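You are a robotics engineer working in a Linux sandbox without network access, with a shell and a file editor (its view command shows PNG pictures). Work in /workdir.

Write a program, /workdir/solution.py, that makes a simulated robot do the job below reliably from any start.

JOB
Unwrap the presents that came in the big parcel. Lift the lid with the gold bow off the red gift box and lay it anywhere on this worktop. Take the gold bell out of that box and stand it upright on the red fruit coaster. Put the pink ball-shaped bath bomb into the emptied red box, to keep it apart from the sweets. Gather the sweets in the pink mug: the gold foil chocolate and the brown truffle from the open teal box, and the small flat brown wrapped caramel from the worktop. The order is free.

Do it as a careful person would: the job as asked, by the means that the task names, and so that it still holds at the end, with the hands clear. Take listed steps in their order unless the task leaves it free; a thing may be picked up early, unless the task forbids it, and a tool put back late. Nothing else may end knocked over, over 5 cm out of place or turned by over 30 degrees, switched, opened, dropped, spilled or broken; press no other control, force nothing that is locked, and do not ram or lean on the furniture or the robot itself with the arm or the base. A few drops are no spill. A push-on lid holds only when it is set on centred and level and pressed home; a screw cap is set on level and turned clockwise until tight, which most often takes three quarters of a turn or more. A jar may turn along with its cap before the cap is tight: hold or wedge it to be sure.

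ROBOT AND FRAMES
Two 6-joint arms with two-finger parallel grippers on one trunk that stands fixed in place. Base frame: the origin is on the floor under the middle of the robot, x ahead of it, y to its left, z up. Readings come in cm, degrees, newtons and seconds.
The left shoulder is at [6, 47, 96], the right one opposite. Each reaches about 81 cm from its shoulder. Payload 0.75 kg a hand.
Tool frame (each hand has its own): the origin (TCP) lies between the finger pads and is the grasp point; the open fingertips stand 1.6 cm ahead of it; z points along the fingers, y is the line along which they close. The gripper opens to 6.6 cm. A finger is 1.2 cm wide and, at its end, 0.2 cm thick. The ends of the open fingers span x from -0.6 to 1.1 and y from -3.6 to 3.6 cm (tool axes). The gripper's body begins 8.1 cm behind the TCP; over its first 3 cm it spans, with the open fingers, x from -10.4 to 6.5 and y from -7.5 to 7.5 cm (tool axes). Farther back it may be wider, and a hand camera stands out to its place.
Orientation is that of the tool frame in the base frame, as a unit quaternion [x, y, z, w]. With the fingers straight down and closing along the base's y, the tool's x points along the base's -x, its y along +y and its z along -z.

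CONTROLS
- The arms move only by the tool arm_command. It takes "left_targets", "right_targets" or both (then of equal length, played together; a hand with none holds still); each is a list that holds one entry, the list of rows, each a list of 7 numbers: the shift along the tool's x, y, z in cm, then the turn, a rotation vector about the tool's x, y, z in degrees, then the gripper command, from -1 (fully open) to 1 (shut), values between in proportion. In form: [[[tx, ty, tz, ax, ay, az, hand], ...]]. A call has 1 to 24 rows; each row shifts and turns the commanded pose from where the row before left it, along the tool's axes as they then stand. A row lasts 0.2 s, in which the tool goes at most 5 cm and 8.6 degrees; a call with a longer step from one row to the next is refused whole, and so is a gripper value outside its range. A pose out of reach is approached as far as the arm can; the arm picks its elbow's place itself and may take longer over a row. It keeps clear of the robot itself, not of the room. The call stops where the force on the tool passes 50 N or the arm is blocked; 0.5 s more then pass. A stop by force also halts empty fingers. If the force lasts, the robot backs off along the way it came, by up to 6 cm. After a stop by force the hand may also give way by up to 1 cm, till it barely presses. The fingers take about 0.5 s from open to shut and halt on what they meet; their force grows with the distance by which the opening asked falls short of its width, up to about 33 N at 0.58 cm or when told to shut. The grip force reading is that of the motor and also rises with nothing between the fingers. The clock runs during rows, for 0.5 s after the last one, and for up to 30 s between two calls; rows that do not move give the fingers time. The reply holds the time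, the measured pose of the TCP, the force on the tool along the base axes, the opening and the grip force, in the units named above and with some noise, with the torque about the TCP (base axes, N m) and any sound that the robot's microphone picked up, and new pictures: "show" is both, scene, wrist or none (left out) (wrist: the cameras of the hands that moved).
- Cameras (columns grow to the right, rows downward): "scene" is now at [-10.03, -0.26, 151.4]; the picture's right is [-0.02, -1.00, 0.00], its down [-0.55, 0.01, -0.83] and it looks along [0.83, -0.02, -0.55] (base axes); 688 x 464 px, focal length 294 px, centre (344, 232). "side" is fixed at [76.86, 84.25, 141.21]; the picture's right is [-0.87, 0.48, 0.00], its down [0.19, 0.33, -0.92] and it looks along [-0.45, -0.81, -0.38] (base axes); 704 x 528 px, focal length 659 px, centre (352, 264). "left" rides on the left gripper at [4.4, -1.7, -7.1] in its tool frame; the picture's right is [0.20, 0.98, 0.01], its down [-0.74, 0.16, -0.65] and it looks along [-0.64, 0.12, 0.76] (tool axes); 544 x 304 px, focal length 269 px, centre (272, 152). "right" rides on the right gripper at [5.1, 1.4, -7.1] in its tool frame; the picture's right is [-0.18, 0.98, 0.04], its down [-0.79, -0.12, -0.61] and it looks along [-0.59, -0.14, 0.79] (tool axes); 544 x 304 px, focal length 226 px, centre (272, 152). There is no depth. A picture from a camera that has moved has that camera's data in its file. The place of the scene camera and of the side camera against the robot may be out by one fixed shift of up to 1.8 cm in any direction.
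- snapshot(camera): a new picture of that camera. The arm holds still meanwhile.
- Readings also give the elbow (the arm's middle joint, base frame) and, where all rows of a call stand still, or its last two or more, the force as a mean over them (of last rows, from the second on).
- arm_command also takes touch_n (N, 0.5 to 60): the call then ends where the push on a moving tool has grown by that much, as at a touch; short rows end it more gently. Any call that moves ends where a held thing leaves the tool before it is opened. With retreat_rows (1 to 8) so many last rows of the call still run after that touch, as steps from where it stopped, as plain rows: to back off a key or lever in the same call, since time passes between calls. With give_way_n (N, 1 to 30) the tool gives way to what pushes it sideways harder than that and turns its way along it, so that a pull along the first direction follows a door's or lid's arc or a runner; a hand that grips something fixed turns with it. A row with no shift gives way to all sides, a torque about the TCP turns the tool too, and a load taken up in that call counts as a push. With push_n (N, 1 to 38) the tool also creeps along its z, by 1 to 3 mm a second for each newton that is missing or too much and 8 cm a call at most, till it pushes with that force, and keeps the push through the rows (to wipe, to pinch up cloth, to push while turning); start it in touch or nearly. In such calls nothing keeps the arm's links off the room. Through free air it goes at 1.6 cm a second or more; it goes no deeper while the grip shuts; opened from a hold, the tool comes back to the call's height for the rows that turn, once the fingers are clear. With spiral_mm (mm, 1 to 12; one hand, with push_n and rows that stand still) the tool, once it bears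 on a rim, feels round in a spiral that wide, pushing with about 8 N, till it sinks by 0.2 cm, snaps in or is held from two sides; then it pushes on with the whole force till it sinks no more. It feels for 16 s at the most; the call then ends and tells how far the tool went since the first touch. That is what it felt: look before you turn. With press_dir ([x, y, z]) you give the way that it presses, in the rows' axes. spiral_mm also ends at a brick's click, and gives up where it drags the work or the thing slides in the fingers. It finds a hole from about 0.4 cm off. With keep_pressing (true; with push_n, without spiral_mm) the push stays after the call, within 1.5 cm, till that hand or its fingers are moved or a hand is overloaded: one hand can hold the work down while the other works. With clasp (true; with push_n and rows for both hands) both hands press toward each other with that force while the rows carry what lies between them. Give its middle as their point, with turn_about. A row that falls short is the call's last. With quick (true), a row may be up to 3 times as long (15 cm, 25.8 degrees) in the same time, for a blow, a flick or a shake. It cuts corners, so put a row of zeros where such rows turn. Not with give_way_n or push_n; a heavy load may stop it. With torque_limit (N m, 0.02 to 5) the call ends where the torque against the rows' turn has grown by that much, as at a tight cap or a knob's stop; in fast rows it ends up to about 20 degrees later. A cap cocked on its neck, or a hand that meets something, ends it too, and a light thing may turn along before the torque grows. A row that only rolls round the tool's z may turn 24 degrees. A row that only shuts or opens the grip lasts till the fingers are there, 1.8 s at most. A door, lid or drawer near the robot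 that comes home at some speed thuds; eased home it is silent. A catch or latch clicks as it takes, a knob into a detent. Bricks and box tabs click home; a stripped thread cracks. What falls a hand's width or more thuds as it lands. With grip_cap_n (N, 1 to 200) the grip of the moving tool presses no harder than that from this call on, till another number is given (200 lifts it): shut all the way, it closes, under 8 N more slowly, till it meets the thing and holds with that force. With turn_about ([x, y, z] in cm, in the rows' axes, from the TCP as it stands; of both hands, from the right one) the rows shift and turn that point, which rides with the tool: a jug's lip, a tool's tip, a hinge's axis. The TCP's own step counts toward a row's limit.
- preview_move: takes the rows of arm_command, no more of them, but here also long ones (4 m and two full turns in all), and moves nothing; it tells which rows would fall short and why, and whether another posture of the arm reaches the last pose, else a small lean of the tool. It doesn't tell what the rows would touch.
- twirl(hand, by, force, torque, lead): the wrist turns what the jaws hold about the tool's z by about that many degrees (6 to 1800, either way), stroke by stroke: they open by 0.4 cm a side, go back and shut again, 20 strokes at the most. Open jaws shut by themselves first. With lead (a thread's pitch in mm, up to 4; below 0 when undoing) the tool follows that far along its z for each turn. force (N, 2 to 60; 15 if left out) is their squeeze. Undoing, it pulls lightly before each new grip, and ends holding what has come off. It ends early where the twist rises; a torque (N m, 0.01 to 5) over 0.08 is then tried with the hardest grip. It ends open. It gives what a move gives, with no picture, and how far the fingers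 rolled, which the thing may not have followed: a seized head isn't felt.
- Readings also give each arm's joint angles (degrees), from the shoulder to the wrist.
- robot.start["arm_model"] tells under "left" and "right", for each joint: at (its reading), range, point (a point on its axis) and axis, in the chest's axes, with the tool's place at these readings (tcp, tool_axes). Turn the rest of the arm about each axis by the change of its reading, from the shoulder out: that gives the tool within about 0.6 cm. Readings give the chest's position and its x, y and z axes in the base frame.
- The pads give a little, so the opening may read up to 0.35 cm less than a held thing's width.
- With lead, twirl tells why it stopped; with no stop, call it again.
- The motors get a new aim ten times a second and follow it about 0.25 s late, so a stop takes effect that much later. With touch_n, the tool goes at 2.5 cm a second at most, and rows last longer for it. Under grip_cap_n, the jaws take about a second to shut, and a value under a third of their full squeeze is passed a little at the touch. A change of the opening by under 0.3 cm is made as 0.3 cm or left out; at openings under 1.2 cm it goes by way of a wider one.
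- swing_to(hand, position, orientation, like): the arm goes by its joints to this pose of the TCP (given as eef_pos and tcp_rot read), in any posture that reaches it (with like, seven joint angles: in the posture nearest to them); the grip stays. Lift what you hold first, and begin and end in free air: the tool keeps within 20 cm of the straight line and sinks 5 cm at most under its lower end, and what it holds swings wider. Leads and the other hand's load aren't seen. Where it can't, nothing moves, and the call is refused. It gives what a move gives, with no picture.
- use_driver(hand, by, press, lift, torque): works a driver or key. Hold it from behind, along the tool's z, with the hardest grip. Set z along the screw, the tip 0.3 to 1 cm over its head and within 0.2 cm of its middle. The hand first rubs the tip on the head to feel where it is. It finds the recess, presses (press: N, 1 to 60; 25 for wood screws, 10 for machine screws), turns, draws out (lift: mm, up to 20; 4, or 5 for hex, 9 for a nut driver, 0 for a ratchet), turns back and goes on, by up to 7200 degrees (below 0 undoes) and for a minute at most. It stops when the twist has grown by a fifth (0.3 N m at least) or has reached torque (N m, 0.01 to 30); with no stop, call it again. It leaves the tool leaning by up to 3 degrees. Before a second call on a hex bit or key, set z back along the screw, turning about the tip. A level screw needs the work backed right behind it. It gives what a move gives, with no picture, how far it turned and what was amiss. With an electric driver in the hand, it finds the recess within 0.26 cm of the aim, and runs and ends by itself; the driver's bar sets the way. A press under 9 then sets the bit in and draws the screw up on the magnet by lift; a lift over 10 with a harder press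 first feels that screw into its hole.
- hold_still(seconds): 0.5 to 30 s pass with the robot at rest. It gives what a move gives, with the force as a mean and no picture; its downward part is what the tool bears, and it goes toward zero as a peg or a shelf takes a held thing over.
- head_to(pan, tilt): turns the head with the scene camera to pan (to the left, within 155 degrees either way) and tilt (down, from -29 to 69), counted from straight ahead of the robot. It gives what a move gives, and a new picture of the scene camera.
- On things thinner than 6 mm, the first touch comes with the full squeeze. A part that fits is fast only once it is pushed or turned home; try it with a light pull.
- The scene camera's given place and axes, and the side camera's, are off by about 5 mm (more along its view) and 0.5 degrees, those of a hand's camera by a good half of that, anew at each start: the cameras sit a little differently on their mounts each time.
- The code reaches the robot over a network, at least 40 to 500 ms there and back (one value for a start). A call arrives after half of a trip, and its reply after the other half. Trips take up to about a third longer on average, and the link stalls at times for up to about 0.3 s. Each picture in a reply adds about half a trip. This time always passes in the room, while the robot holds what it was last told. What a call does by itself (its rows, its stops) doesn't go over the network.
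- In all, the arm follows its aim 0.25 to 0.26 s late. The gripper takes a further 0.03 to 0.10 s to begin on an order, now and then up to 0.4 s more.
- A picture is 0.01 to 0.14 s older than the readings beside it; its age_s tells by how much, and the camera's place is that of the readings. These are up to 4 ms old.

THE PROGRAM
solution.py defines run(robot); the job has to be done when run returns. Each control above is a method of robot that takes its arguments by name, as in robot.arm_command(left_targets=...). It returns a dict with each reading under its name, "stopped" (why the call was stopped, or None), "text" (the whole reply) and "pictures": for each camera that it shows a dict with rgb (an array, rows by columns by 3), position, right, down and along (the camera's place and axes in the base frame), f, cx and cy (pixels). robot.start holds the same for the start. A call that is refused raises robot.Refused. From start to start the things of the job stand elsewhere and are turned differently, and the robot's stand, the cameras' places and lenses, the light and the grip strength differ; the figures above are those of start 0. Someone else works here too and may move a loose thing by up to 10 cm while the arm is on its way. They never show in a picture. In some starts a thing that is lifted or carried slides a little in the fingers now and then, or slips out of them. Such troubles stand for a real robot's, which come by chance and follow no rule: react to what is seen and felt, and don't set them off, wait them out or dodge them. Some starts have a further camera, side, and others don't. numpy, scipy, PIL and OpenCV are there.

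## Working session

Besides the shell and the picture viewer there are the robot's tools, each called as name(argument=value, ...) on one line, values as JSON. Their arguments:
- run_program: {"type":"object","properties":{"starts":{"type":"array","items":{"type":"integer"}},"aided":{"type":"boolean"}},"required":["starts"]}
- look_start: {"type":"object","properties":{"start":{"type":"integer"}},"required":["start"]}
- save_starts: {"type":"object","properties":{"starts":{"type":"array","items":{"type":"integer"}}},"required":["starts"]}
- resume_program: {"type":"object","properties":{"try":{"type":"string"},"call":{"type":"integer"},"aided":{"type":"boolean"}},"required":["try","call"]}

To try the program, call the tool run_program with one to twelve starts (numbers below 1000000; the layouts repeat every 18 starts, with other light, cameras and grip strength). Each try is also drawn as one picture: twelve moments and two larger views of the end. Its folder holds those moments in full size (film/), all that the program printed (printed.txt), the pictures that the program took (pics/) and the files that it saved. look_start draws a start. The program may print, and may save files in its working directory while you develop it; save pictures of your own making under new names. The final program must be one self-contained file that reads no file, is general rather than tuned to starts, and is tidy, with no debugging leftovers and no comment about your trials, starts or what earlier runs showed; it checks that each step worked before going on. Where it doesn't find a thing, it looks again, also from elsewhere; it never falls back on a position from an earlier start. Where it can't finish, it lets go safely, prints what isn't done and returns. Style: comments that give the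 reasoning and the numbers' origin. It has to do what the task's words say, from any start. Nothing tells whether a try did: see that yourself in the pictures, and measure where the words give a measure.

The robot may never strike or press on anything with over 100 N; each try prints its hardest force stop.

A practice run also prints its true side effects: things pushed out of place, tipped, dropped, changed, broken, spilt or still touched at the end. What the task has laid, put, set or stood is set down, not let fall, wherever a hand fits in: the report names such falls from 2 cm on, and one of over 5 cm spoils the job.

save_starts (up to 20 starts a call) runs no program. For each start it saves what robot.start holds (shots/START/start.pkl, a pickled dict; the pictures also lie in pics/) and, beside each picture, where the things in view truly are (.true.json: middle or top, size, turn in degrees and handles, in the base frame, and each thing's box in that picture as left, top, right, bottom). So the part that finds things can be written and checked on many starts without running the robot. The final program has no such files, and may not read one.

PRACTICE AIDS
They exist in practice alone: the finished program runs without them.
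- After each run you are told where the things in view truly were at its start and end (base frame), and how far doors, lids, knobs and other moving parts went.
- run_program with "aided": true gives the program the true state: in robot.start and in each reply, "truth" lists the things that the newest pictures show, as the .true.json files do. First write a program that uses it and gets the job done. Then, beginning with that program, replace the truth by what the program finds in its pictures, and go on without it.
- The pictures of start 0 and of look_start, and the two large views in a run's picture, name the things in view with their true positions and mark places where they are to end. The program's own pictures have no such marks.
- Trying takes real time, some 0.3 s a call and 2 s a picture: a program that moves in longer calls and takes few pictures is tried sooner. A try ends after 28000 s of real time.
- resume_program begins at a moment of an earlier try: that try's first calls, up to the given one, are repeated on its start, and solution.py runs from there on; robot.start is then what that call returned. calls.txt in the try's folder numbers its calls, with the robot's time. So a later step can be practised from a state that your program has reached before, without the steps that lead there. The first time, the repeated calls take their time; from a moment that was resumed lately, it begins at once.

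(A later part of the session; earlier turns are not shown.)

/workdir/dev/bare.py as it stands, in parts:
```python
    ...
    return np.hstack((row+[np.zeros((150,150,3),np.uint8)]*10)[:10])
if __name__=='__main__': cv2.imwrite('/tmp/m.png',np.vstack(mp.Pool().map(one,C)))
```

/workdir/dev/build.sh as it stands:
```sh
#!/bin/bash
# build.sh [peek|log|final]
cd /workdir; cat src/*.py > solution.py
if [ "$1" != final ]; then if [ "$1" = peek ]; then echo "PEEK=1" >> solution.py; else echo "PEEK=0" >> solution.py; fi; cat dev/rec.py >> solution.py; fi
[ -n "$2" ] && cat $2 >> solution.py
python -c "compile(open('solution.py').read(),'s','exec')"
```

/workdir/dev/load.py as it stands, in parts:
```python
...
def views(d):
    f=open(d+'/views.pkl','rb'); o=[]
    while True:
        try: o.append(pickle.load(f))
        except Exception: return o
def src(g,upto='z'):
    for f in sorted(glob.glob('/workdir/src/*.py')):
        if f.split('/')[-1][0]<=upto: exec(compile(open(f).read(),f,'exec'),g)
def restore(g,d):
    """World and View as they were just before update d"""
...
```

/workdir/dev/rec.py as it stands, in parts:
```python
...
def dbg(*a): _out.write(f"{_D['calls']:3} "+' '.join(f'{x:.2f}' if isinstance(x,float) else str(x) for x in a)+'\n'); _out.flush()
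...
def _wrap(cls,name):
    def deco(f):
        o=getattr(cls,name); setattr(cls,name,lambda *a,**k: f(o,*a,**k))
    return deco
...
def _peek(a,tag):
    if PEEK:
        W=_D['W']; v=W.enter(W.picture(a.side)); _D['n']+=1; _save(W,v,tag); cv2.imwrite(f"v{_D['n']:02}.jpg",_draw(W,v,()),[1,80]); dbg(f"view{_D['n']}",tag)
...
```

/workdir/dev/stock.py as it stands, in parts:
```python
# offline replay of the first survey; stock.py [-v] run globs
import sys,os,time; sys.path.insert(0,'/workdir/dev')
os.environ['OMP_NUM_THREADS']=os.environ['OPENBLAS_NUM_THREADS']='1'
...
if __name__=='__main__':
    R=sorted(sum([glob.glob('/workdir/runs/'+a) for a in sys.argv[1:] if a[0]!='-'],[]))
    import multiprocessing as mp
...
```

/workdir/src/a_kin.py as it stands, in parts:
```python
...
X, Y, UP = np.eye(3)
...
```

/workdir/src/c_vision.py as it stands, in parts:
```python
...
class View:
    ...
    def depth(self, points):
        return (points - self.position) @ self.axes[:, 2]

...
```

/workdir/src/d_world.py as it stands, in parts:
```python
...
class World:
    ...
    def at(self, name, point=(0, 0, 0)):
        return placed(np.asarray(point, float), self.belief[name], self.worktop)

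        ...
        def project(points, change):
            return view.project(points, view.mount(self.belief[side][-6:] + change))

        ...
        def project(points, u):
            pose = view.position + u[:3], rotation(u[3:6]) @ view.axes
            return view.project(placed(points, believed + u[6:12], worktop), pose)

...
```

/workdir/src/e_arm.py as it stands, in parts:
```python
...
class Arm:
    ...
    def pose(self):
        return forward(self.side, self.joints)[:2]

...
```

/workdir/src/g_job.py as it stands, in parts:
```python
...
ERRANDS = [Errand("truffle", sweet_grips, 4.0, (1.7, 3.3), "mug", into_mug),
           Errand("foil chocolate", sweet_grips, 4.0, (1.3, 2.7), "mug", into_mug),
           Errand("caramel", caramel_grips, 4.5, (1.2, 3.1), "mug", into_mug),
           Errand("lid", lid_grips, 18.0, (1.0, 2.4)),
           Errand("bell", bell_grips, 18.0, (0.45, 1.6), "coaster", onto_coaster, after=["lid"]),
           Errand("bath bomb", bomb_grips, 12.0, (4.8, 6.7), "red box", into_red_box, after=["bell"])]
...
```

```bash
cd /workdir && ls runs/019_start35 | grep -v '^v[0-9]' | tr '\n' ' '; cat > dev/mugs.py <<'E'
# the looks into the mug after each sweet, and the last look at bell and bomb; mugs.py run-globs
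import sys; sys.path.insert(0,'/workdir/dev')
from load import *
src(globals()); rows=[]
for r in sorted(sum([glob.glob('/workdir/runs/'+a) for a in sys.argv[1:]],[])):
    V=views(r); row=[]
    for d in [d for d in V if d['tag']=='inmug'][-4:]:
        W,v=restore(globals(),d); p=W.at('mug',3*UP); uv=v.project(p); k=120/(10*v.f/v.depth(p))
        row.append(cv2.warpAffine(v.rgb[...,::-1],np.array([[k,0,60-k*uv[0]],[0,k,60-k*uv[1]]]),(120,120),flags=cv2.INTER_CUBIC))
    im=np.hstack((row+[np.zeros((120,120,3),np.uint8)]*4)[:4]); cv2.putText(im,r.split('start')[1],(2,14),0,.5,(0,255,0),2); rows.append(im)
rows+=[rows[0]*0]*(-len(rows)%3)
cv2.imwrite('/tmp/m.png',np.vstack([np.hstack(rows[i:i+3]) for i in range(0,len(rows),3)]))
E
python dev/mugs.py '019*'; grep -n -A32 'STOPPED' runs/019_start35/out.txt | cut -c1-200
```

```text
calls.txt film film.png fric.txt out.txt pics printed.txt solution.py state_129_cara.pkl state_171_lid.pkl state_206_bell.pkl state_243_bath.pkl state_28_truf.pkl state_65_foil.pkl views.pkl 41: 86 STOPPED stopped in row 9 (left hand): the held thing left the tool; the commanded pose is now the measured one
42- 86 PRINT foil chocolate: stopped in row 9 (left hand): the held thing left the tool; the commanded pose is now the measured one
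43- 87   shut 0.00 23.50
44- 88   let go 0.00 2.00
45- 90 view30 s all: GIFT0 TEAL0 MUG0 COAS1 BATH0 
46- 93 view31 l mug: MUG0 mug[-0.84  0.08  0.07]
47- 95 view32 l foil/teal: TEAL0 FOIL0 CARA0 foil[-0.81  0.26  0.03] teal[-0.69  0.29  0.02]
48- 95 PLAN sweet_grips left [82.7  8.8  8.9] cost 3.71 p [39.4 28.1 93.7] q [ -32   16   93    4   82 -115] teal box:0.6
49- 98 view33 l foil/teal: TEAL1 FOIL1 foil[-0.73  0.12 -0.01] teal[-0.77  0.21 -0.01]
50-102   approach True (0,0,0)(0,1,0) off [ 0.62 -0.83  4.4 ]
51-103 view34 l foil/teal: TEAL0 FOIL0 foil[-0.72  0.03 -0.02] teal[-0.67  0.17 -0.01]
52-105   approach True (0,-1,0)(0,1,-3) off [ 0.27 -0.39  2.21]
53-106 view35 l foil/teal: FOIL0 foil[-0.71 -0.02 -0.02]
54-109   approach True (0,0,-1)(0,1,0)(0,0,0) off [ 0.04 -0.05 -0.02]
55-111   shut 2.29 3.60
56-112 PLAN into_mug left [-97.3  -5.1   0.9   0.1   0.3   7.7] cost 6.52 p [52.9 38.5 99.9] q [-12  24  69   5  87  85] mug:0.6
57-112   route True room 8.10 1.48 h 8 10 10 13 13
58-116 view36 s mug: GIFT0 TEAL0 MUG0 COAS0 BATH0 mug[-0.81  0.09  0.02]
59-121   approach True (0,-1,0)(0,1,-1)(0,1,1)(0,-1,-1)(0,-1,0) off [-0.02  0.06  0.04]
60-122 view37 s mug: GIFT0 TEAL0 MUG0 COAS1 BATH0 mug[-0.84  0.09  0.02]
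61-123   let go 2.29 2.70
62-127 view38 l mug: MUG0 COAS0 mug[-0.75  0.11  0.02]
63-129 view39 SWEETS [17.91  4.39]
64-129 ERRAND caramel
65-130 view40 s all: GIFT0 TEAL0 MUG0 COAS1 BATH0 
66-132 view41 l mug: MUG0 mug[-0.78  0.1   0.02]
67-134 view42 l cara: TEAL0 MUG0 CARA0 cara[-0.51  0.16 -0.01]
68-134 PLAN caramel_grips left [-33.1   1.3 180. ] cost 11.95 p [37.8 35.5 92.9] q [-26 -14 138  24  26 141] teal box:0.1
69-137 view43 l cara: TEAL0 CARA0 cara[-0.54  0.11 -0.01]
70-141   approach True (-1,0,0)(0,1,0) off [-2.44  0.18  3.78]
71-142 view44 l cara: teal- CARA0 cara[-0.54  0.11 -0.01]
72-144   approach True (1,0,0)(-1,-1,-1) off [-1.    0.19  1.77]
73-145 view45 l cara: CARA0 cara[-0.58  0.08 -0.01]
```

View /tmp/m.png

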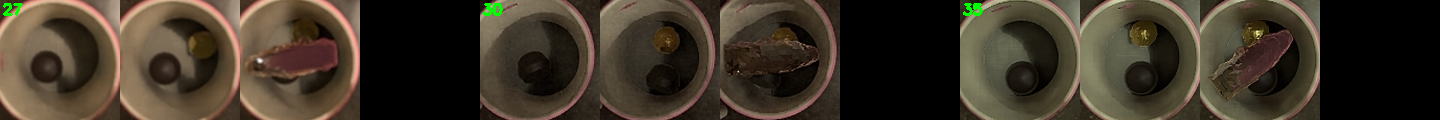

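run_program(starts=[108,109,110,111,112,113,114,115,118,121,122,124])

```text
start 108: the program ran to its end; ended at 503 s after 282 calls; force stops 0; side effects: none; picture: runs/020_start108/film.png
truly, at the start (base frame, cm): box lid middle [45.7, -4.2, 101.0], turned -82.0 degrees; fruit coaster middle [62.4, 4.2, 91.6], turned 60.0 degrees; wrapped caramel middle [44.5, 35.5, 92.3], turned 161.0 degrees; mug middle [55.1, 23.5, 96.1], turned -103.0 degrees; chocolate truffle middle [44.4, 10.8, 92.9], turned -76.0 degrees; bath bomb middle [43.9, -38.2, 94.4], turned 148.0 degrees; gift box middle [45.7, -4.2, 96.2], turned -82.0 degrees; bag of sugar middle [36.9, -62.0, 98.4], turned -180.0 degrees; front packing tape middle [56.7, -24.9, 99.9], turned -90.0 degrees; mug middle [61.4, 38.8, 96.3], turned -110.0 degrees; wooden star middle [41.7, -75.6, 92.2], turned -90.0 degrees; gift box middle [43.8, 12.7, 94.5], turned -76.0 degrees
truly, at the end (base frame, cm): box lid middle [42.2, -23.8, 93.5], turned 176.0 degrees; bell ornament middle [62.0, 4.6, 95.9], turned -38.0 degrees; fruit coaster middle [62.4, 4.2, 91.6], turned 60.0 degrees; wrapped caramel middle [55.9, 25.5, 95.4], turned -156.0 degrees; mug middle [55.1, 23.5, 96.1], turned -103.0 degrees; chocolate truffle middle [57.1, 24.3, 93.2], turned -78.0 degrees; bath bomb middle [47.2, -5.8, 94.8], turned -25.0 degrees; gift box middle [46.0, -4.9, 96.2], turned -85.0 degrees; bag of sugar middle [36.9, -62.0, 98.4], turned -180.0 degrees; mug middle [61.4, 38.8, 96.3], turned -110.0 degrees; front packing tape middle [56.7, -24.9, 99.9], turned -90.0 degrees; wooden star middle [41.7, -75.6, 92.2], turned -90.0 degrees
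truly, parts that move: top kitchen chest drawer slides from 0 (shut) to 585 (open) mm: 0 at the start, 0 to 0 on the way, 0 at the end; second kitchen chest drawer slides from 0 (shut) to 585 (open) mm: 0 at the start, 0 to 0 on the way, 0 at the end

start 109: the program ran to its end; ended at 460 s after 270 calls; force stops 0; side effects: none; picture: runs/020_start109/film.png
truly, at the start (base frame, cm): box lid middle [43.7, -0.3, 101.1], turned -103.0 degrees; fruit coaster middle [64.0, 25.5, 91.7], turned 22.0 degrees; wrapped caramel middle [36.2, 27.3, 92.4], turned 84.0 degrees; mug middle [39.0, 38.2, 96.2], turned -173.0 degrees; foil chocolate middle [39.4, 19.5, 92.8], turned -100.0 degrees; chocolate truffle middle [39.0, 15.5, 93.0], turned -100.0 degrees; bath bomb middle [44.2, -31.6, 94.4], turned 177.0 degrees; gift box middle [43.7, -0.4, 96.3], turned -103.0 degrees; gift box middle [39.2, 17.5, 94.6], turned -100.0 degrees; tumbler middle [44.1, -60.0, 96.4], turned 135.0 degrees; wooden star middle [49.6, -71.1, 92.3], turned -83.0 degrees; front packing tape middle [58.5, -19.0, 100.0], turned -83.0 degrees; marker pen middle [61.9, 1.4, 92.4], turned -93.0 degrees
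truly, at the end (base frame, cm): box lid middle [42.5, -17.8, 93.6], turned -102.0 degrees; bell ornament middle [64.1, 25.8, 96.0], turned -61.0 degrees; fruit coaster middle [64.0, 25.5, 91.7], turned 22.0 degrees; wrapped caramel middle [41.4, 38.6, 96.7], turned 77.0 degrees; mug middle [39.0, 38.2, 96.2], turned -173.0 degrees; chocolate truffle middle [39.6, 37.5, 93.3], turned -131.0 degrees; bath bomb middle [43.4, -0.8, 94.9], turned -169.0 degrees; gift box middle [43.8, -0.4, 96.3], turned -103.0 degrees; tumbler middle [44.1, -60.0, 96.4], turned 135.0 degrees; mug middle [55.8, 44.8, 96.4], turned -103.0 degrees; gift box middle [39.2, 17.5, 94.6], turned -100.0 degrees; wooden star middle [49.6, -71.1, 92.3], turned -83.0 degrees; front packing tape middle [58.5, -19.0, 100.0], turned -83.0 degrees
truly, parts that move: top kitchen chest drawer slides from 0 (shut) to 585 (open) mm: 0 at the start, 0 to 0 on the way, 0 at the end; second kitchen chest drawer slides from 0 (shut) to 585 (open) mm: 0 at the start, 0 to 0 on the way, 0 at the end

start 110: the program ran to its end; ended at 529 s after 275 calls; force stops 0; side effects: none; picture: runs/020_start110/film.png
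truly, at the start (base frame, cm): box lid middle [40.3, 3.0, 99.9], turned -76.0 degrees; fruit coaster middle [59.7, 14.1, 90.5], turned 25.0 degrees; wrapped caramel middle [38.0, 46.3, 91.3], turned -3.0 degrees; mug middle [55.2, 28.5, 95.1], turned -2.0 degrees; foil chocolate middle [38.9, 22.9, 91.6], turned -75.0 degrees; chocolate truffle middle [40.2, 19.1, 91.8], turned -75.0 degrees; bath bomb middle [30.3, -34.7, 93.0], turned 89.0 degrees; gift box middle [40.3, 3.0, 95.2], turned -76.0 degrees; gift box middle [39.5, 21.0, 93.4], turned -75.0 degrees; wooden star middle [39.1, -68.4, 91.1], turned -88.0 degrees; front packing tape middle [52.7, -17.3, 98.8], turned -88.0 degrees; big parcel middle [68.6, -46.8, 98.8], turned -88.0 degrees; marker pen middle [58.0, 2.7, 91.2], turned -98.0 degrees
truly, at the end (base frame, cm): box lid middle [36.6, 38.4, 92.4], turned -80.0 degrees; bell ornament middle [59.4, 14.5, 94.8], turned -49.0 degrees; fruit coaster middle [59.7, 14.1, 90.5], turned 25.0 degrees; wrapped caramel middle [53.8, 28.3, 94.7], turned 153.0 degrees; mug middle [55.2, 28.5, 95.1], turned -2.0 degrees; chocolate truffle middle [51.8, 29.5, 92.1], turned 1.0 degrees; bath bomb middle [37.6, 3.4, 93.6], turned 135.0 degrees; gift box middle [40.3, 3.0, 95.2], turned -76.0 degrees; mug middle [55.7, 46.5, 95.2], turned -108.0 degrees; wooden star middle [39.1, -68.4, 91.1], turned -88.0 degrees; gift box middle [39.5, 21.0, 93.4], turned -75.0 degrees; front packing tape middle [52.7, -17.3, 98.8], turned -88.0 degrees; big parcel middle [68.6, -46.8, 98.8], turned -88.0 degrees
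truly, parts that move: top kitchen chest drawer slides from 0 (shut) to 585 (open) mm: 0 at the start, 0 to 0 on the way, 0 at the end; second kitchen chest drawer slides from 0 (shut) to 585 (open) mm: 0 at the start, 0 to 0 on the way, 0 at the end
bell: the bell is no longer where it was

start 111: the program ran to its end; ended at 495 s after 293 calls; force stops 0; side effects: none; picture: runs/020_start111/film.png
truly, at the start (base frame, cm): box lid middle [51.9, 13.5, 100.7], turned -78.0 degrees; fruit coaster middle [68.6, 30.4, 91.3], turned 165.0 degrees; wrapped caramel middle [41.3, 48.7, 92.0], turned -98.0 degrees; mug middle [57.4, 43.8, 95.8], turned -92.0 degrees; foil chocolate middle [47.7, 33.4, 92.4], turned -89.0 degrees; chocolate truffle middle [48.0, 29.4, 92.6], turned -89.0 degrees; bath bomb middle [53.5, -20.2, 94.0], turned 52.0 degrees; gift box middle [51.9, 13.4, 95.9], turned -78.0 degrees; lid middle [52.0, -44.4, 103.1], turned 94.0 degrees; cocoa tin middle [52.0, -44.4, 97.4], turned 94.0 degrees; gift box middle [47.8, 31.4, 94.2], turned -89.0 degrees; wooden star middle [54.8, -57.8, 91.9], turned -84.0 degrees
truly, at the end (base frame, cm): box lid middle [41.9, 47.8, 93.2], turned -87.0 degrees; bell ornament middle [68.7, 30.4, 95.6], turned -96.0 degrees; fruit coaster middle [68.6, 30.4, 91.3], turned 165.0 degrees; wrapped caramel middle [57.6, 45.6, 97.1], turned 179.0 degrees; mug middle [57.4, 43.8, 95.8], turned -92.0 degrees; chocolate truffle middle [58.7, 46.7, 92.9], turned -177.0 degrees; bath bomb middle [52.4, 13.6, 94.5], turned -29.0 degrees; gift box middle [51.9, 13.4, 95.9], turned -78.0 degrees; lid middle [35.7, 67.9, 106.4], turned 42.0 degrees; lid middle [52.0, -44.4, 103.1],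 turned 94.0 degrees; coffee jar middle [35.7, 67.9, 99.2], turned 42.0 degrees; cocoa tin middle [52.0, -44.4, 97.4], turned 94.0 degrees; tumbler middle [50.3, 60.4, 95.8], turned 152.0 degrees; gift box middle [47.8, 31.4, 94.2], turned -89.0 degrees; wooden star middle [54.8, -57.8, 91.9], turned -84.0 degrees; mug middle [62.5, 58.0, 96.0], turned -104.0 degrees
truly, parts that move: top kitchen chest drawer slides from 0 (shut) to 585 (open) mm: 0 at the start, 0 to 0 on the way, 0 at the end

start 112: the program ran to its end; ended at 640 s after 355 calls; force stops 0; side effects: none; picture: runs/020_start112/film.png
truly, at the start (base frame, cm): 
truly, at the end (base frame, cm): 
truly, parts that move: top kitchen chest drawer slides from 0 (shut) to 585 (open) mm: 0 at the start, 0 to 0 on the way, 0 at the end; second kitchen chest drawer slides from 0 (shut) to 585 (open) mm: 0 at the start, 0 to 0 on the way, 0 at the end
caramel: stopped in row 8 (left hand): the held thing left the tool; the commanded pose is now the measured one
bell: the bell is no longer where it was

start 113: the program ran to its end; ended at 600 s after 305 calls; force stops 0; side effects: none; picture: runs/020_start113/film.png
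truly, at the start (base frame, cm): box lid middle [44.2, -21.7, 101.3], turned -96.0 degrees; fruit coaster middle [66.7, -5.5, 91.8], turned -17.0 degrees; wrapped caramel middle [52.1, 19.0, 92.6], turned -180.0 degrees; mug middle [53.5, 6.3, 96.4], turned 176.0 degrees; chocolate truffle middle [45.4, -4.8, 93.2], turned -79.0 degrees; bath bomb middle [36.8, -66.2, 94.4], turned -100.0 degrees; gift box middle [44.2, -21.7, 96.5], turned -96.0 degrees; front packing tape middle [52.6, -42.7, 100.2], turned -97.0 degrees; gift box middle [44.9, -2.9, 94.8], turned -79.0 degrees; marker pen middle [60.7, -23.7, 92.5], turned -107.0 degrees
truly, at the end (base frame, cm): box lid middle [38.4, -40.3, 93.8], turned -97.0 degrees; bell ornament middle [65.5, -6.1, 96.2], turned 23.0 degrees; fruit coaster middle [66.7, -5.5, 91.8], turned -17.0 degrees; wrapped caramel middle [55.6, 6.5, 95.7], turned -142.0 degrees; mug middle [53.5, 6.3, 96.4], turned 176.0 degrees; foil chocolate middle [52.9, 5.7, 93.3], turned 122.0 degrees; chocolate truffle middle [55.0, 4.3, 93.9], turned -15.0 degrees; bath bomb middle [43.3, -23.2, 94.8], turned -109.0 degrees; gift box middle [44.2, -21.7, 96.5], turned -96.0 degrees; front packing tape middle [52.6, -42.7, 100.2], turned -97.0 degrees; lid middle [28.1, -79.5, 114.8], turned 121.0 degrees; juice carton middle [28.1, -79.5, 103.3], turned 121.0 degrees; top packing tape middle [67.5, -44.5, 108.6], turned -97.0 degrees; brown parcel end middle [67.8, -41.8, 100.2], turned -97.0 degrees
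truly, parts that move: top kitchen chest drawer slides from 0 (shut) to 585 (open) mm: 0 at the start, 0 to 0 on the way, 0 at the end; second kitchen chest drawer slides from 0 (shut) to 585 (open) mm: 0 at the start, 0 to 0 on the way, 0 at the end
foil chocolate: the foil chocolate is no longer where it was
caramel: stopped in row 22 (left hand): the held thing left the tool; the commanded pose is now the measured one
caramel: no hand can reach the caramel and carry it on
caramel: no hand can reach the caramel and carry it on
Not done: bringing the caramel to the mug.

start 114: the program ran to its end; ended at 538 s after 313 calls; force stops 0; side effects: none; picture: runs/020_start114/film.png
truly, at the start (base frame, cm): box lid middle [47.4, 11.7, 99.6], turned -88.0 degrees; fruit coaster middle [63.5, 21.7, 90.2], turned -87.0 degrees; wrapped caramel middle [41.8, 45.5, 91.0], turned -81.0 degrees; mug middle [52.7, 54.8, 94.8], turned 81.0 degrees; foil chocolate middle [49.2, 33.1, 91.3], turned -92.0 degrees; chocolate truffle middle [49.3, 29.2, 91.5], turned -92.0 degrees; bath bomb middle [41.6, -29.0, 92.7], turned -173.0 degrees; gift box middle [47.4, 11.6, 94.9], turned -88.0 degrees; wooden star middle [35.8, -57.6, 90.9], turned -96.0 degrees; gift box middle [49.2, 31.2, 93.1], turned -92.0 degrees; teaspoon middle [34.7, -72.3, 90.4], turned -96.0 degrees; big parcel middle [68.8, -40.4, 98.5], turned -96.0 degrees
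truly, at the end (base frame, cm): box lid middle [42.6, -10.8, 92.1], turned -86.0 degrees; bell ornament middle [63.3, 21.9, 94.6], turned -22.0 degrees; fruit coaster middle [63.5, 21.7, 90.2], turned -87.0 degrees; wrapped caramel middle [52.2, 53.2, 95.3], turned 159.0 degrees; mug middle [52.7, 54.8, 94.8], turned 81.0 degrees; chocolate truffle middle [52.1, 52.9, 91.8], turned -31.0 degrees; bath bomb middle [49.5, 8.9, 93.1], turned 42.0 degrees; gift box middle [47.5, 11.3, 94.9], turned -89.0 degrees; wooden star middle [35.8, -57.6, 90.9], turned -96.0 degrees; gift box middle [49.2, 31.2, 93.1], turned -92.0 degrees; teaspoon middle [34.7, -72.3, 90.4], turned -96.0 degrees; tumbler middle [62.5, 38.8, 94.6], turned 166.0 degrees
truly, parts that move: top kitchen chest drawer slides from 0 (shut) to 585 (open) mm: 0 at the start, 0 to 0 on the way, 0 at the end; second kitchen chest drawer slides from 0 (shut) to 585 (open) mm: 0 at the start, 0 to 0 on the way, 0 at the end

start 115: the program ran to its end; ended at 571 s after 309 calls; force stops 0; side effects: none; picture: runs/020_start115/film.png
truly, at the start (base frame, cm): box lid middle [42.4, 4.6, 100.5], turned -94.0 degrees; fruit coaster middle [66.2, 14.8, 91.1], turned 160.0 degrees; wrapped caramel middle [41.6, 36.2, 91.9], turned -107.0 degrees; mug middle [46.7, 45.4, 95.7], turned 82.0 degrees; foil chocolate middle [43.2, 24.4, 92.2], turned -98.0 degrees; chocolate truffle middle [42.9, 20.4, 92.4], turned -98.0 degrees; bath bomb middle [28.6, -28.1, 94.0], turned -112.0 degrees; gift box middle [42.4, 4.6, 95.8], turned -94.0 degrees; gift box middle [43.1, 22.4, 94.0], turned -98.0 degrees; wooden star middle [32.1, -66.7, 91.7], turned 85.0 degrees; big parcel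 middle [64.0, -48.8, 99.4], turned -95.0 degrees; lid middle [64.5, 31.7, 114.0], turned -134.0 degrees; front packing tape middle [51.9, -17.6, 99.4], turned -95.0 degrees; juice carton middle [64.5, 31.7, 102.6], turned -134.0 degrees
truly, at the end (base frame, cm): box lid middle [39.3, -14.6, 93.0], turned -107.0 degrees; bell ornament middle [66.1, 14.7, 95.4], turned -19.0 degrees; fruit coaster middle [66.2, 14.8, 91.1], turned 160.0 degrees; mug middle [46.6, 45.4, 95.7], turned 82.0 degrees; chocolate truffle middle [48.1, 43.0, 92.7], turned 128.0 degrees; bath bomb middle [41.8, 1.4, 94.3], turned 53.0 degrees; gift box middle [42.4, 4.6, 95.8], turned -94.0 degrees; lid middle [38.3, 63.9, 101.3], turned 17.0 degrees; peanut butter jar middle [38.3, 63.9, 96.4], turned 17.0 degrees; wooden star middle [32.1, -66.7, 91.7], turned 85.0 degrees; lid middle [64.5, 31.7, 114.0], turned -134.0 degrees; gift box middle [43.0, 22.4, 94.0], turned -98.0 degrees; big parcel middle [64.0, -48.8, 99.4], turned -95.0 degrees; mug middle [62.7, 45.3, 95.8], turned -115.0 degrees; juice carton middle [64.5, 31.7, 102.6], turned -134.0 degrees; front packing tape middle [51.9, -17.6, 99.4], turned -95.0 degrees
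truly, parts that move: top kitchen chest drawer slides from 0 (shut) to 585 (open) mm: 0 at the start, 0 to 0 on the way, 0 at the end; second kitchen chest drawer slides from 0 (shut) to 585 (open) mm: 0 at the start, 0 to 0 on the way, 0 at the end
bell: the bell is no longer where it was
bell: the bell is no longer where it was

start 118: the program ran to its end; ended at 591 s after 326 calls; force stops 0; side effects: none; picture: runs/020_start118/film.png
truly, at the start (base frame, cm): 
truly, at the end (base frame, cm): 
truly, parts that move: top kitchen chest drawer slides from 0 (shut) to 585 (open) mm: 0 at the start, 0 to 0 on the way, 0 at the end
caramel: stopped in row 7 (left hand): the held thing left the tool; the commanded pose is now the measured one

start 121: the program ran to its end; ended at 831 s after 454 calls; force stops 0; side effects: none; picture: runs/020_start121/film.png
truly, at the start (base frame, cm): 
truly, at the end (base frame, cm): 
truly, parts that move: top kitchen chest drawer slides from 0 (shut) to 585 (open) mm: 0 at the start, 0 to 0 on the way, 0 at the end; second kitchen chest drawer slides from 0 (shut) to 585 (open) mm: 0 at the start, 0 to 0 on the way, 0 at the end
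caramel: stopped in row 7 (left hand): the held thing left the tool; the commanded pose is now the measured one

start 122: the program ran to its end; ended at 495 s after 301 calls; force stops 0; side effects: none; picture: runs/020_start122/film.png
truly, at the start (base frame, cm): box lid middle [40.9, 9.3, 99.6], turned -91.0 degrees; fruit coaster middle [56.7, 17.2, 90.2], turned 74.0 degrees; wrapped caramel middle [33.4, 44.4, 91.0], turned 61.0 degrees; mug middle [52.7, 29.8, 94.8], turned -48.0 degrees; foil chocolate middle [39.7, 29.8, 91.3], turned -103.0 degrees; chocolate truffle middle [39.1, 25.9, 91.5], turned -103.0 degrees; bath bomb middle [42.2, -25.1, 92.9], turned -39.0 degrees; gift box middle [40.9, 9.3, 94.9], turned -91.0 degrees; wooden star middle [38.7, -60.5, 90.8], turned -76.0 degrees; gift box middle [39.4, 27.9, 93.1], turned -103.0 degrees; big parcel middle [64.5, -42.8, 98.5], turned -92.0 degrees; lid middle [47.3, 54.3, 113.1], turned 50.0 degrees; teaspoon middle [32.6, -76.9, 90.4], turned -92.0 degrees; marker pen middle [57.4, 7.4, 90.9], turned -103.0 degrees; juice carton middle [47.3, 54.3, 101.7], turned 50.0 degrees; front packing tape middle [50.8, -12.2, 98.5], turned -92.0 degrees
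truly, at the end (base frame, cm): box lid middle [35.7, 43.8, 92.1], turned -98.0 degrees; bell ornament middle [56.6, 17.4, 94.6], turned -119.0 degrees; fruit coaster middle [56.7, 17.2, 90.2], turned 74.0 degrees; wrapped caramel middle [51.9, 31.4, 94.1], turned -148.0 degrees; mug middle [52.7, 29.8, 94.8], turned -48.0 degrees; chocolate truffle middle [53.3, 31.0, 91.8], turned -165.0 degrees; bath bomb middle [43.5, 8.2, 93.3], turned 163.0 degrees; gift box middle [41.0, 9.3, 94.9], turned -91.0 degrees; lid middle [47.3, 54.3, 113.1], turned 50.0 degrees; juice carton middle [47.3, 54.3, 101.7], turned 50.0 degrees; tumbler middle [32.8, 66.2, 94.7], turned 90.0 degrees; wooden star middle [38.7, -60.5, 90.8], turned -76.0 degrees; gift box middle [39.2, 28.0, 93.1], turned -102.0 degrees; mug middle [58.4, 51.2, 94.9], turned -112.0 degrees; big parcel middle [64.5, -42.8, 98.5], turned -92.0 degrees
truly, parts that move: top kitchen chest drawer slides from 0 (shut) to 585 (open) mm: 0 at the start, 0 to 0 on the way, 0 at the end; second kitchen chest drawer slides from 0 (shut) to 585 (open) mm: 0 at the start, 0 to 0 on the way, 0 at the end

start 124: the program ran to its end; ended at 587 s after 300 calls; force stops 0; side effects: none; picture: runs/020_start124/film.png
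truly, at the start (base frame, cm): box lid middle [38.8, 3.6, 101.1], turned -105.0 degrees; fruit coaster middle [52.9, 16.0, 91.7], turned -71.0 degrees; wrapped caramel middle [36.9, 44.9, 92.4], turned 140.0 degrees; mug middle [54.7, 30.5, 96.2], turned -112.0 degrees; foil chocolate middle [37.8, 22.7, 92.8], turned -98.0 degrees; chocolate truffle middle [37.5, 18.8, 93.0], turned -98.0 degrees; bath bomb middle [45.2, -28.7, 94.1], turned -118.0 degrees; gift box middle [38.8, 3.6, 96.3], turned -105.0 degrees; gift box middle [37.6, 20.7, 94.6], turned -98.0 degrees; wooden star middle [35.5, -67.7, 92.3], turned -90.0 degrees; big parcel middle [65.7, -47.0, 100.0], turned -90.0 degrees; front packing tape middle [50.8, -17.0, 100.0], turned -90.0 degrees; marker pen middle [56.7, 2.8, 92.4], turned -100.0 degrees; lid middle [68.5, 26.4, 103.5], turned -4.0 degrees
truly, at the end (base frame, cm): box lid middle [37.6, 39.8, 93.6], turned -88.0 degrees; bell ornament middle [53.0, 16.1, 96.0], turned -92.0 degrees; fruit coaster middle [52.9, 16.0, 91.7], turned -71.0 degrees; wrapped caramel middle [54.8, 32.2, 95.6], turned -3.0 degrees; mug middle [54.7, 30.5, 96.2], turned -112.0 degrees; chocolate truffle middle [56.9, 32.9, 93.3], turned -153.0 degrees; bath bomb middle [39.4, 3.8, 94.7], turned 151.0 degrees; gift box middle [38.8, 3.6, 96.3], turned -105.0 degrees; wooden star middle [35.5, -67.7, 92.3], turned -90.0 degrees; mug middle [55.9, 46.6, 96.4], turned -110.0 degrees; gift box middle [37.6, 20.7, 94.6], turned -98.0 degrees; big parcel middle [65.7, -47.0, 100.0], turned -90.0 degrees; front packing tape middle [50.8, -17.0, 100.0], turned -90.0 degrees
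truly, parts that move: top kitchen chest drawer slides from 0 (shut) to 585 (open) mm: 0 at the start, 0 to 0 on the way, 0 at the end; second kitchen chest drawer slides from 0 (shut) to 585 (open) mm: 0 at the start, 0 to 0 on the way, 0 at the end
caramel: stopped in row 11 (left hand): the held thing left the tool; the commanded pose is now the measured one
```

```bash
cd /workdir; python dev/mugs.py '020*'; for s in 112 113 118 121 124; do echo "== $s"; sed -n '/ERRAND caramel/,/STOPPED/p' runs/020_start$s/out.txt | grep -v view | grep -v 'approach' | head -12 | cut -c1-190; done; echo; grep -h -A14 'ERRAND caramel' runs/020_start1{08,09,10,11,14,15,22}/out.txt | grep -E 'PLAN|shut' | cut -c1-150
```

```text
== 112
104 ERRAND caramel
109 PLAN caramel_grips left [32.   1.3  0. ] cost 0.76 p [32.1 40.9 93.6] q [ -36  -15  137   37   60 -104] 
125   shut 2.96 4.80
126 STOPPED stopped in row 8 (left hand): the held thing left the tool; the commanded pose is now the measured one
== 113
128 ERRAND caramel
133 PLAN caramel_grips left [ -5.    1.2 180. ] cost 2.42 p [51.4 16.9 94. ] q [-35  44  46   5  92  71] mug:1.0
148   shut 2.58 4.30
149 PLAN into_mug left [-37.6  49.2  -1.4   0.4  -0.4   9. ] cost 8.40 p [ 55.6   5.2 103. ] q [-40  29  67   2  35  -5] mug:1.1
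149   route True room 2.20 3.39 h 4 8 12 12 13 13
150 STOPPED stopped in row 22 (left hand): the held thing left the tool; the commanded pose is now the measured one
287 ERRAND caramel
303 PRINT caramel: no hand can reach the caramel and carry it on
305 PRINT Not done: bringing the caramel to the mug.
305 END clock 599.90 cpu 44.68 [-0.27 -0.22 -0.02 -0.87 -0.85  1.53 -0.1  -0.07  0.08 -0.25 -0.06 -0.07 -0.18 -0.12  0.28  0.02] [ 0.22  0.18 -0.61 -2.29  2.12 -4.09 -0.3   0.15  0.17 -0.07 
== 118
101 ERRAND caramel
106 PLAN caramel_grips left [32.   1.3  0. ] cost 0.67 p [53.8 49.2 92. ] q [ -3  12 108  25  33 -44] 
121   shut 2.55 5.50
122 STOPPED stopped in row 7 (left hand): the held thing left the tool; the commanded pose is now the measured one
== 121
103 ERRAND caramel
108 PLAN caramel_grips left [-25.    1.3   0. ] cost 0.51 p [51.2 58.8 93.5] q [ 20  41  55 -12 106 -30] 
123   shut 2.97 4.50
124 STOPPED stopped in row 7 (left hand): the held thing left the tool; the commanded pose is now the measured one
== 124
105 ERRAND caramel
110 PLAN caramel_grips left [32.   1.3  0. ] cost 0.66 p [35.3 44.  93.4] q [-23 -18 140  38  44 -79] 
125   shut 2.52 4.50
126 PLAN into_mug left [-137.   -28.    -2.8   -0.     0.5    7.9] cost 6.37 p [ 54.8  32.2 101.2] q [-27  24  69  28  80 107] mug:0.8
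126   route True room 4.20 3.41 h 4 5 5 8 12 14 14 14
127 STOPPED stopped in row 11 (left hand): the held thing left the tool; the commanded pose is now the measured one

110 PLAN caramel_grips left [-25.    1.3 180. ] cost 0.48 p [42.4 34.3 93.3] q [-32   9 108  28  65  80] 
125   shut 2.57 3.20
126 PLAN into_mug left [-93.2  29.6  -1.8  -0.1  -0.1   7.6] cost 6.29 p [ 54.8  25.  101.3] q [-14  33  56 -29  88  79] mug:0.7
109 PLAN caramel_grips left [14.8  1.3  0. ] cost 4.65 p [35.6 28.3 93.7] q [-34  -5 122   4  49 -14] teal box:0.7 mug:0.6
124   shut 2.64 5.30
125 PLAN into_mug left [-105.4  -38.6    1.3    0.2    0.4    8.4] cost 7.45 p [ 41.1  38.9 101.5] q [-33   5 101  37  87  66] mug:0.8
107 PLAN caramel_grips left [32.   1.3  0. ] cost 0.62 p [36.8 44.7 92.5] q [ -24   -2  126   36   64 -113] 
122   shut 2.98 4.20
123 PLAN into_mug left [-143.2  -23.    -0.9    0.2    0.2    8. ] cost 6.36 p [ 52.7  28.8 100.2] q [-30  22  73  22  77 110] mug:0.8
108 PLAN caramel_grips left [32.   1.3  0. ] cost 0.70 p [39.  49.  93.2] q [ 15 -13 136 -34  35  62] 
123   shut 2.94 5.20
124 PLAN into_mug left [-114.2  -21.9    2.7    0.4    0.3    7.7] cost 6.28 p [ 56.7  45.7 100.7] q [ -9  24  70  21  79 102] mug:0.7
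108 PLAN caramel_grips left [32.   1.3  0. ] cost 1.19 p [40.2 45.2 92.2] q [ -3 -13 138   0  22   1] 
123   shut 2.83 4.30
124 PLAN into_mug left [-109.7  -21.9   -4.6   -0.3    0.5    7.6] cost 5.88 p [52.4 53.1 99.6] q [ -2  19  79  23  80 105] mug:0.7
112 PLAN caramel_grips left [-33.4   1.3 180. ] cost 1.98 p [40.  37.3 92.5] q [ -10  -11  136  -25   25 -141] mug:1.0
128   shut 2.91 3.90
129 PLAN into_mug left [-64.   19.7   0.6   0.2  -0.3   6.9] cost 4.99 p [ 47.1  42.9 100.1] q [  3   5  97 -19  70  72] mug:0.5
108 PLAN caramel_grips left [-25.    1.3 180. ] cost 0.45 p [32.7 45.6 91.5] q [  12  -18  142  -30   46 -103] 
124   shut 2.70 3.30
125 PLAN into_mug left [-109.7   28.6   -0.3   -0.    -0.1    8. ] cost 6.24 p [ 51.7  30.  100. ] q [ -9  29  64 -28  92 101] mug:0.8
```

View /tmp/m.png

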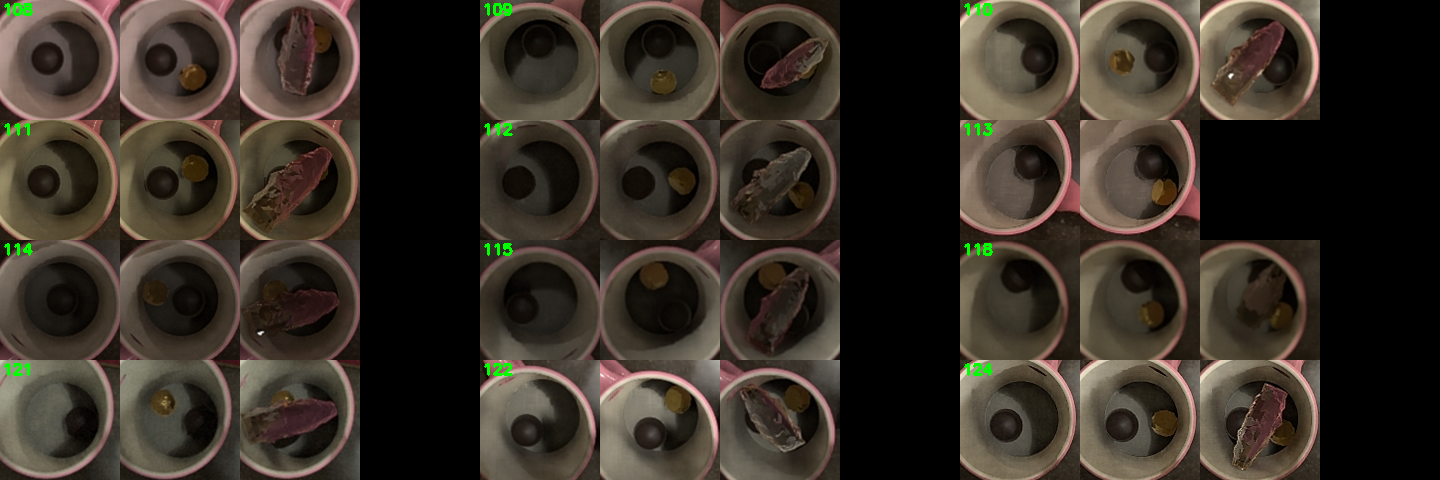

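```bash
cd /workdir && for f in runs/01[3-9]*/out.txt runs/020*/out.txt; do awk -v f=$f '/ERRAND/{e=$3} /  shut/{s=$1; g=$3} /STOPPED/{print f,e,$1-s,g,$5,$6,$10,$11,$12}' $f; done | cut -c6-; sed -n '/STOPPED/,/ERRAND lid/p' runs/020_start121/out.txt | grep -v approach | cut -c1-170 | head -50;  sed -n '/STOPPED/,/ERRAND lid/p' runs/020_start113/out.txt | cut -c1-170
```

```text
015_start10/out.txt caramel 2 2.70 row 7 held thing left
015_start5/out.txt lid 4 1.57 row 10 held thing left
018_start4/out.txt caramel 3 2.60 row 11 held thing left
018_start9/out.txt foil 2 2.30 row 11 held thing left
019_start35/out.txt foil 1 2.29 row 9 held thing left
020_start112/out.txt caramel 1 2.96 row 8 held thing left
020_start113/out.txt caramel 2 2.58 row 22 held thing left
020_start118/out.txt caramel 1 2.55 row 7 held thing left
020_start121/out.txt caramel 1 2.97 row 7 held thing left
020_start124/out.txt caramel 2 2.52 row 11 held thing left
124 STOPPED stopped in row 7 (left hand): the held thing left the tool; the commanded pose is now the measured one
124 PRINT caramel: stopped in row 7 (left hand): the held thing left the tool; the commanded pose is now the measured one
126   shut 0.00 14.00
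127   let go 0.00 2.01
129 view40 s all: GIFT0 TEAL0 MUG0 coas- BATH0 
132 view41 l mug: MUG0 cara- 
134 view42 l cara: CARA1 
134 PLAN caramel_grips left [-25.    1.3   0. ] cost 0.44 p [51.5 59.9 93.5] q [ 23  39  58 -16 102 -41] 
136 view43 l cara: CARA0 
141 view44 l cara: CARA0 
144 view45 l cara: CARA0 
149   shut 2.94 4.40
150 PLAN into_mug left [17.3 38.2 -1.6  0.7  0.1  8.3] cost 7.25 p [ 66.9  39.3 102.3] q [-13  30  62  21  55 -37] mug:0.9
150   route True room 4.10 2.71 h 4 4 5 4 4 7 12 12 13
153 view46 s mug: GIFT0 TEAL0 MUG0 coas- BATH0 
161 view47 s mug: GIFT0 TEAL0 MUG0 coas- BATH0 
162   let go 2.94 3.37
166 view48 l mug: MUG0 COAS0 
168 view49 SWEETS [28.47  0.86]
168 ERRAND lid
150 STOPPED stopped in row 22 (left hand): the held thing left the tool; the commanded pose is now the measured one
150 PRINT caramel: stopped in row 22 (left hand): the held thing left the tool; the commanded pose is now the measured one
152   shut 0.00 19.50
153   let go 0.00 2.01
154 view45 s all: GIFT0 TEAL0 MUG0 COAS0 BATH0 
157 view46 l mug: MUG0 COAS0 
159 view47 l cara/mug: TEAL0 COAS1 cara- 
164 view48 r cara/mug: TEAL0 MUG0 COAS0 CARA1 
164 PRINT caramel: no hand can reach the caramel and carry it on
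164 ERRAND lid
```

```bash
cd /workdir && cat dev/resume.sh && cat > /tmp/x1.py <<'E'
ERRANDS[2].force=9.0
_D['leave']=('lid','bell','bath bomb')
@_wrap(Arm,'line')
def _(o,a,p,axes=None,pace=1.5):
    if a.load and axes is None and pace==1.0:
        s=a.pose[0]
        for t in(.25,.5,.75,1):
            o(a,s+t*(p-s),None,pace); dbg('lift',t,a.gap,_D['last'].get(a.side+'_grasp_force')); _peek(a,'lift')
    else: o(a,p,axes,pace)
E
dev/resume.sh runs/020_start118/state_101_cara.pkl peek /tmp/x1.py
```

```text
#!/bin/bash
cd /workdir; dev/build.sh ${2:-peek} $3; echo "STATE='$(base64 -w0 $1)'" >> solution.py; ls -la solution.py
-rw-r--r-- 1 agent agent 538192 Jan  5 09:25 solution.py
```

resume_program(try="020_start118", call=101)

```text
start 118: the program ran to its end; ended at 324 s after 72 calls; force stops 0; side effects: none; picture: runs/021_start118/film.png
truly, at the start (base frame, cm): 
truly, at the end (base frame, cm): 
truly, parts that move: top kitchen chest drawer slides from 0 (shut) to 585 (open) mm: 0 at the start, 0 to 0 on the way, 0 at the end
caramel: stopped in row 2 (left hand): the held thing left the tool; the commanded pose is now the measured one
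caramel: the caramel slipped out
caramel: no hand can reach the caramel and carry it on
caramel: no hand can reach the caramel and carry it on
Not done: bringing the caramel to the mug.
```

```bash
cd /workdir && cut -c1-170 runs/021_start118/out.txt | head -60; cd runs/021_start118; ls v*.jpg | tr '\n' ' '
```

```text
101 ERRAND caramel
102 view31 s all: GIFT0 TEAL0 MUG0 BATH0 
104 view32 l mug: MUG0 COAS0 CARA0 
106 view33 l cara: MUG0 CARA0 
106 PLAN caramel_grips left [32.   1.3  0. ] cost 0.67 p [53.8 49.2 92. ] q [ -3  12 108  25  33 -43] 
108 view34 l cara: CARA0 
112   approach True (-1,0,-1)(0,0,1) off [-2.15 -0.88  3.74]
113 view35 l cara: MUG0 CARA0 
115   approach True (1,0,1)(0,0,0) off [-0.97 -0.41  1.7 ]
116 view36 l cara: CARA0 
119   approach True (1,1,-1)(-1,1,0)(0,1,1) off [-0.05 -0.05 -0.12]
121   shut 2.55 7.20
122 view37 shut
123 STOPPED stopped in row 2 (left hand): the held thing left the tool; the commanded pose is now the measured one
123 PRINT caramel: stopped in row 2 (left hand): the held thing left the tool; the commanded pose is now the measured one
125   shut 1.29 7.30
126 view38 shut
127 lift 0.25 0.00 16.10
128 view39 lift
129 lift 0.50 0.00 16.20
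130 view40 lift
131 lift 0.75 0.00 16.30
132 view41 lift
133 lift 1 0.00 16.30
134 view42 lift
135 view43 s all: GIFT0 TEAL0 MUG0 BATH0 
136   route True room 4.30 5.00 h 13 10
138 view44 l mug: MUG0 
138 PLAN into_mug left [-152.4  -29.    -2.1    0.1    0.2    7.5] cost 4.50 p [63.7 42.8 99.4] q [-11  31  63  21  65 137] mug:1.2
138   route True room 3.44 3.26 h 10 13 14 13
142 view45 s mug: GIFT0 TEAL0 MUG0 BATH0 
149   approach True (0,1,2)(0,-1,0)(0,1,1)(1,1,0)(1,0,0)(0,-1,-1)(0,-1,-1) off [0.04 0.06 0.13]
149 PRINT caramel: the caramel slipped out
150   shut 0.00 16.50
151 view46 shut
152 view47 letgo
153   let go 0.00 2.01
155 view48 s all: GIFT0 TEAL0 MUG0 BATH0 
159 view49 l mug: MUG0 COAS0 
161 view50 l cara/mug: TEAL0 CARA-,0 
161 PRINT caramel: no hand can reach the caramel and carry it on
161 ERRAND caramel
162 view51 s all: GIFT0 TEAL0 MUG0 BATH0 
164 view52 l mug: MUG0 COAS0 
166 view53 l cara/mug: TEAL0 cara-,- 
168 view54 l cara/mug: TEAL0 MUG1 cara-,- 
171 view55 l cara/mug: TEAL0 MUG1 CARA0 
171 PRINT caramel: no hand can reach the caramel and carry it on
173 PRINT Not done: bringing the caramel to the mug.
173 END clock 323.80 cpu 8.22 [-0.71  0.45 -0.31  3.21 -0.85  0.59 -0.29  0.09  0.09 -0.12 -0.17 -0.05  0.26 -0.1   0.   -0.2 ] [-0.31  0.11 -0.03  0.82 -2.95  2.52 -0.07
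v31.jpg v32.jpg v33.jpg v34.jpg v35.jpg v36.jpg v37.jpg v38.jpg v39.jpg v40.jpg v41.jpg v42.jpg v43.jpg v44.jpg v45.jpg v46.jpg v47.jpg v48.jpg v49.jpg v50.jpg v51.jpg v52.jpg v53.jpg v54.jpg v55.jpg 
```

```bash
cd /workdir && cat > dev/zoom.py <<'E'
# zoom.py run n,n,n [x0 y0 w h] : brightened raw views
import sys; sys.path.insert(0,'/workdir/dev')
from load import *
import numpy as np,cv2
V={d['n']:d for d in views('/workdir/runs/'+sys.argv[1])}; ims=[]
x,y,w,h=map(int,sys.argv[3:7]) if len(sys.argv)>3 else (0,0,544,304)
for n in map(int,sys.argv[2].split(',')):
    im=V[n]['view']['rgb'][...,::-1]; im=cv2.resize(im,(544,304))[y:y+h,x:x+w]; im=np.clip(im.astype(float)**.6*255**.4,0,255).astype(np.uint8)
    im=cv2.resize(im,(480,480*h//w),interpolation=cv2.INTER_CUBIC); cv2.putText(im,str(n),(3,14),0,.5,(0,255,255)); ims.append(im)
ims+=[ims[0]*0]*(-len(ims)%3); cv2.imwrite('/tmp/m.png',np.vstack([np.hstack(ims[i:i+3]) for i in range(0,len(ims),3)]))
E
python dev/zoom.py 021_start118 36,37,38,39,40,42 170 20 200 180
```

```text
(no output)
```

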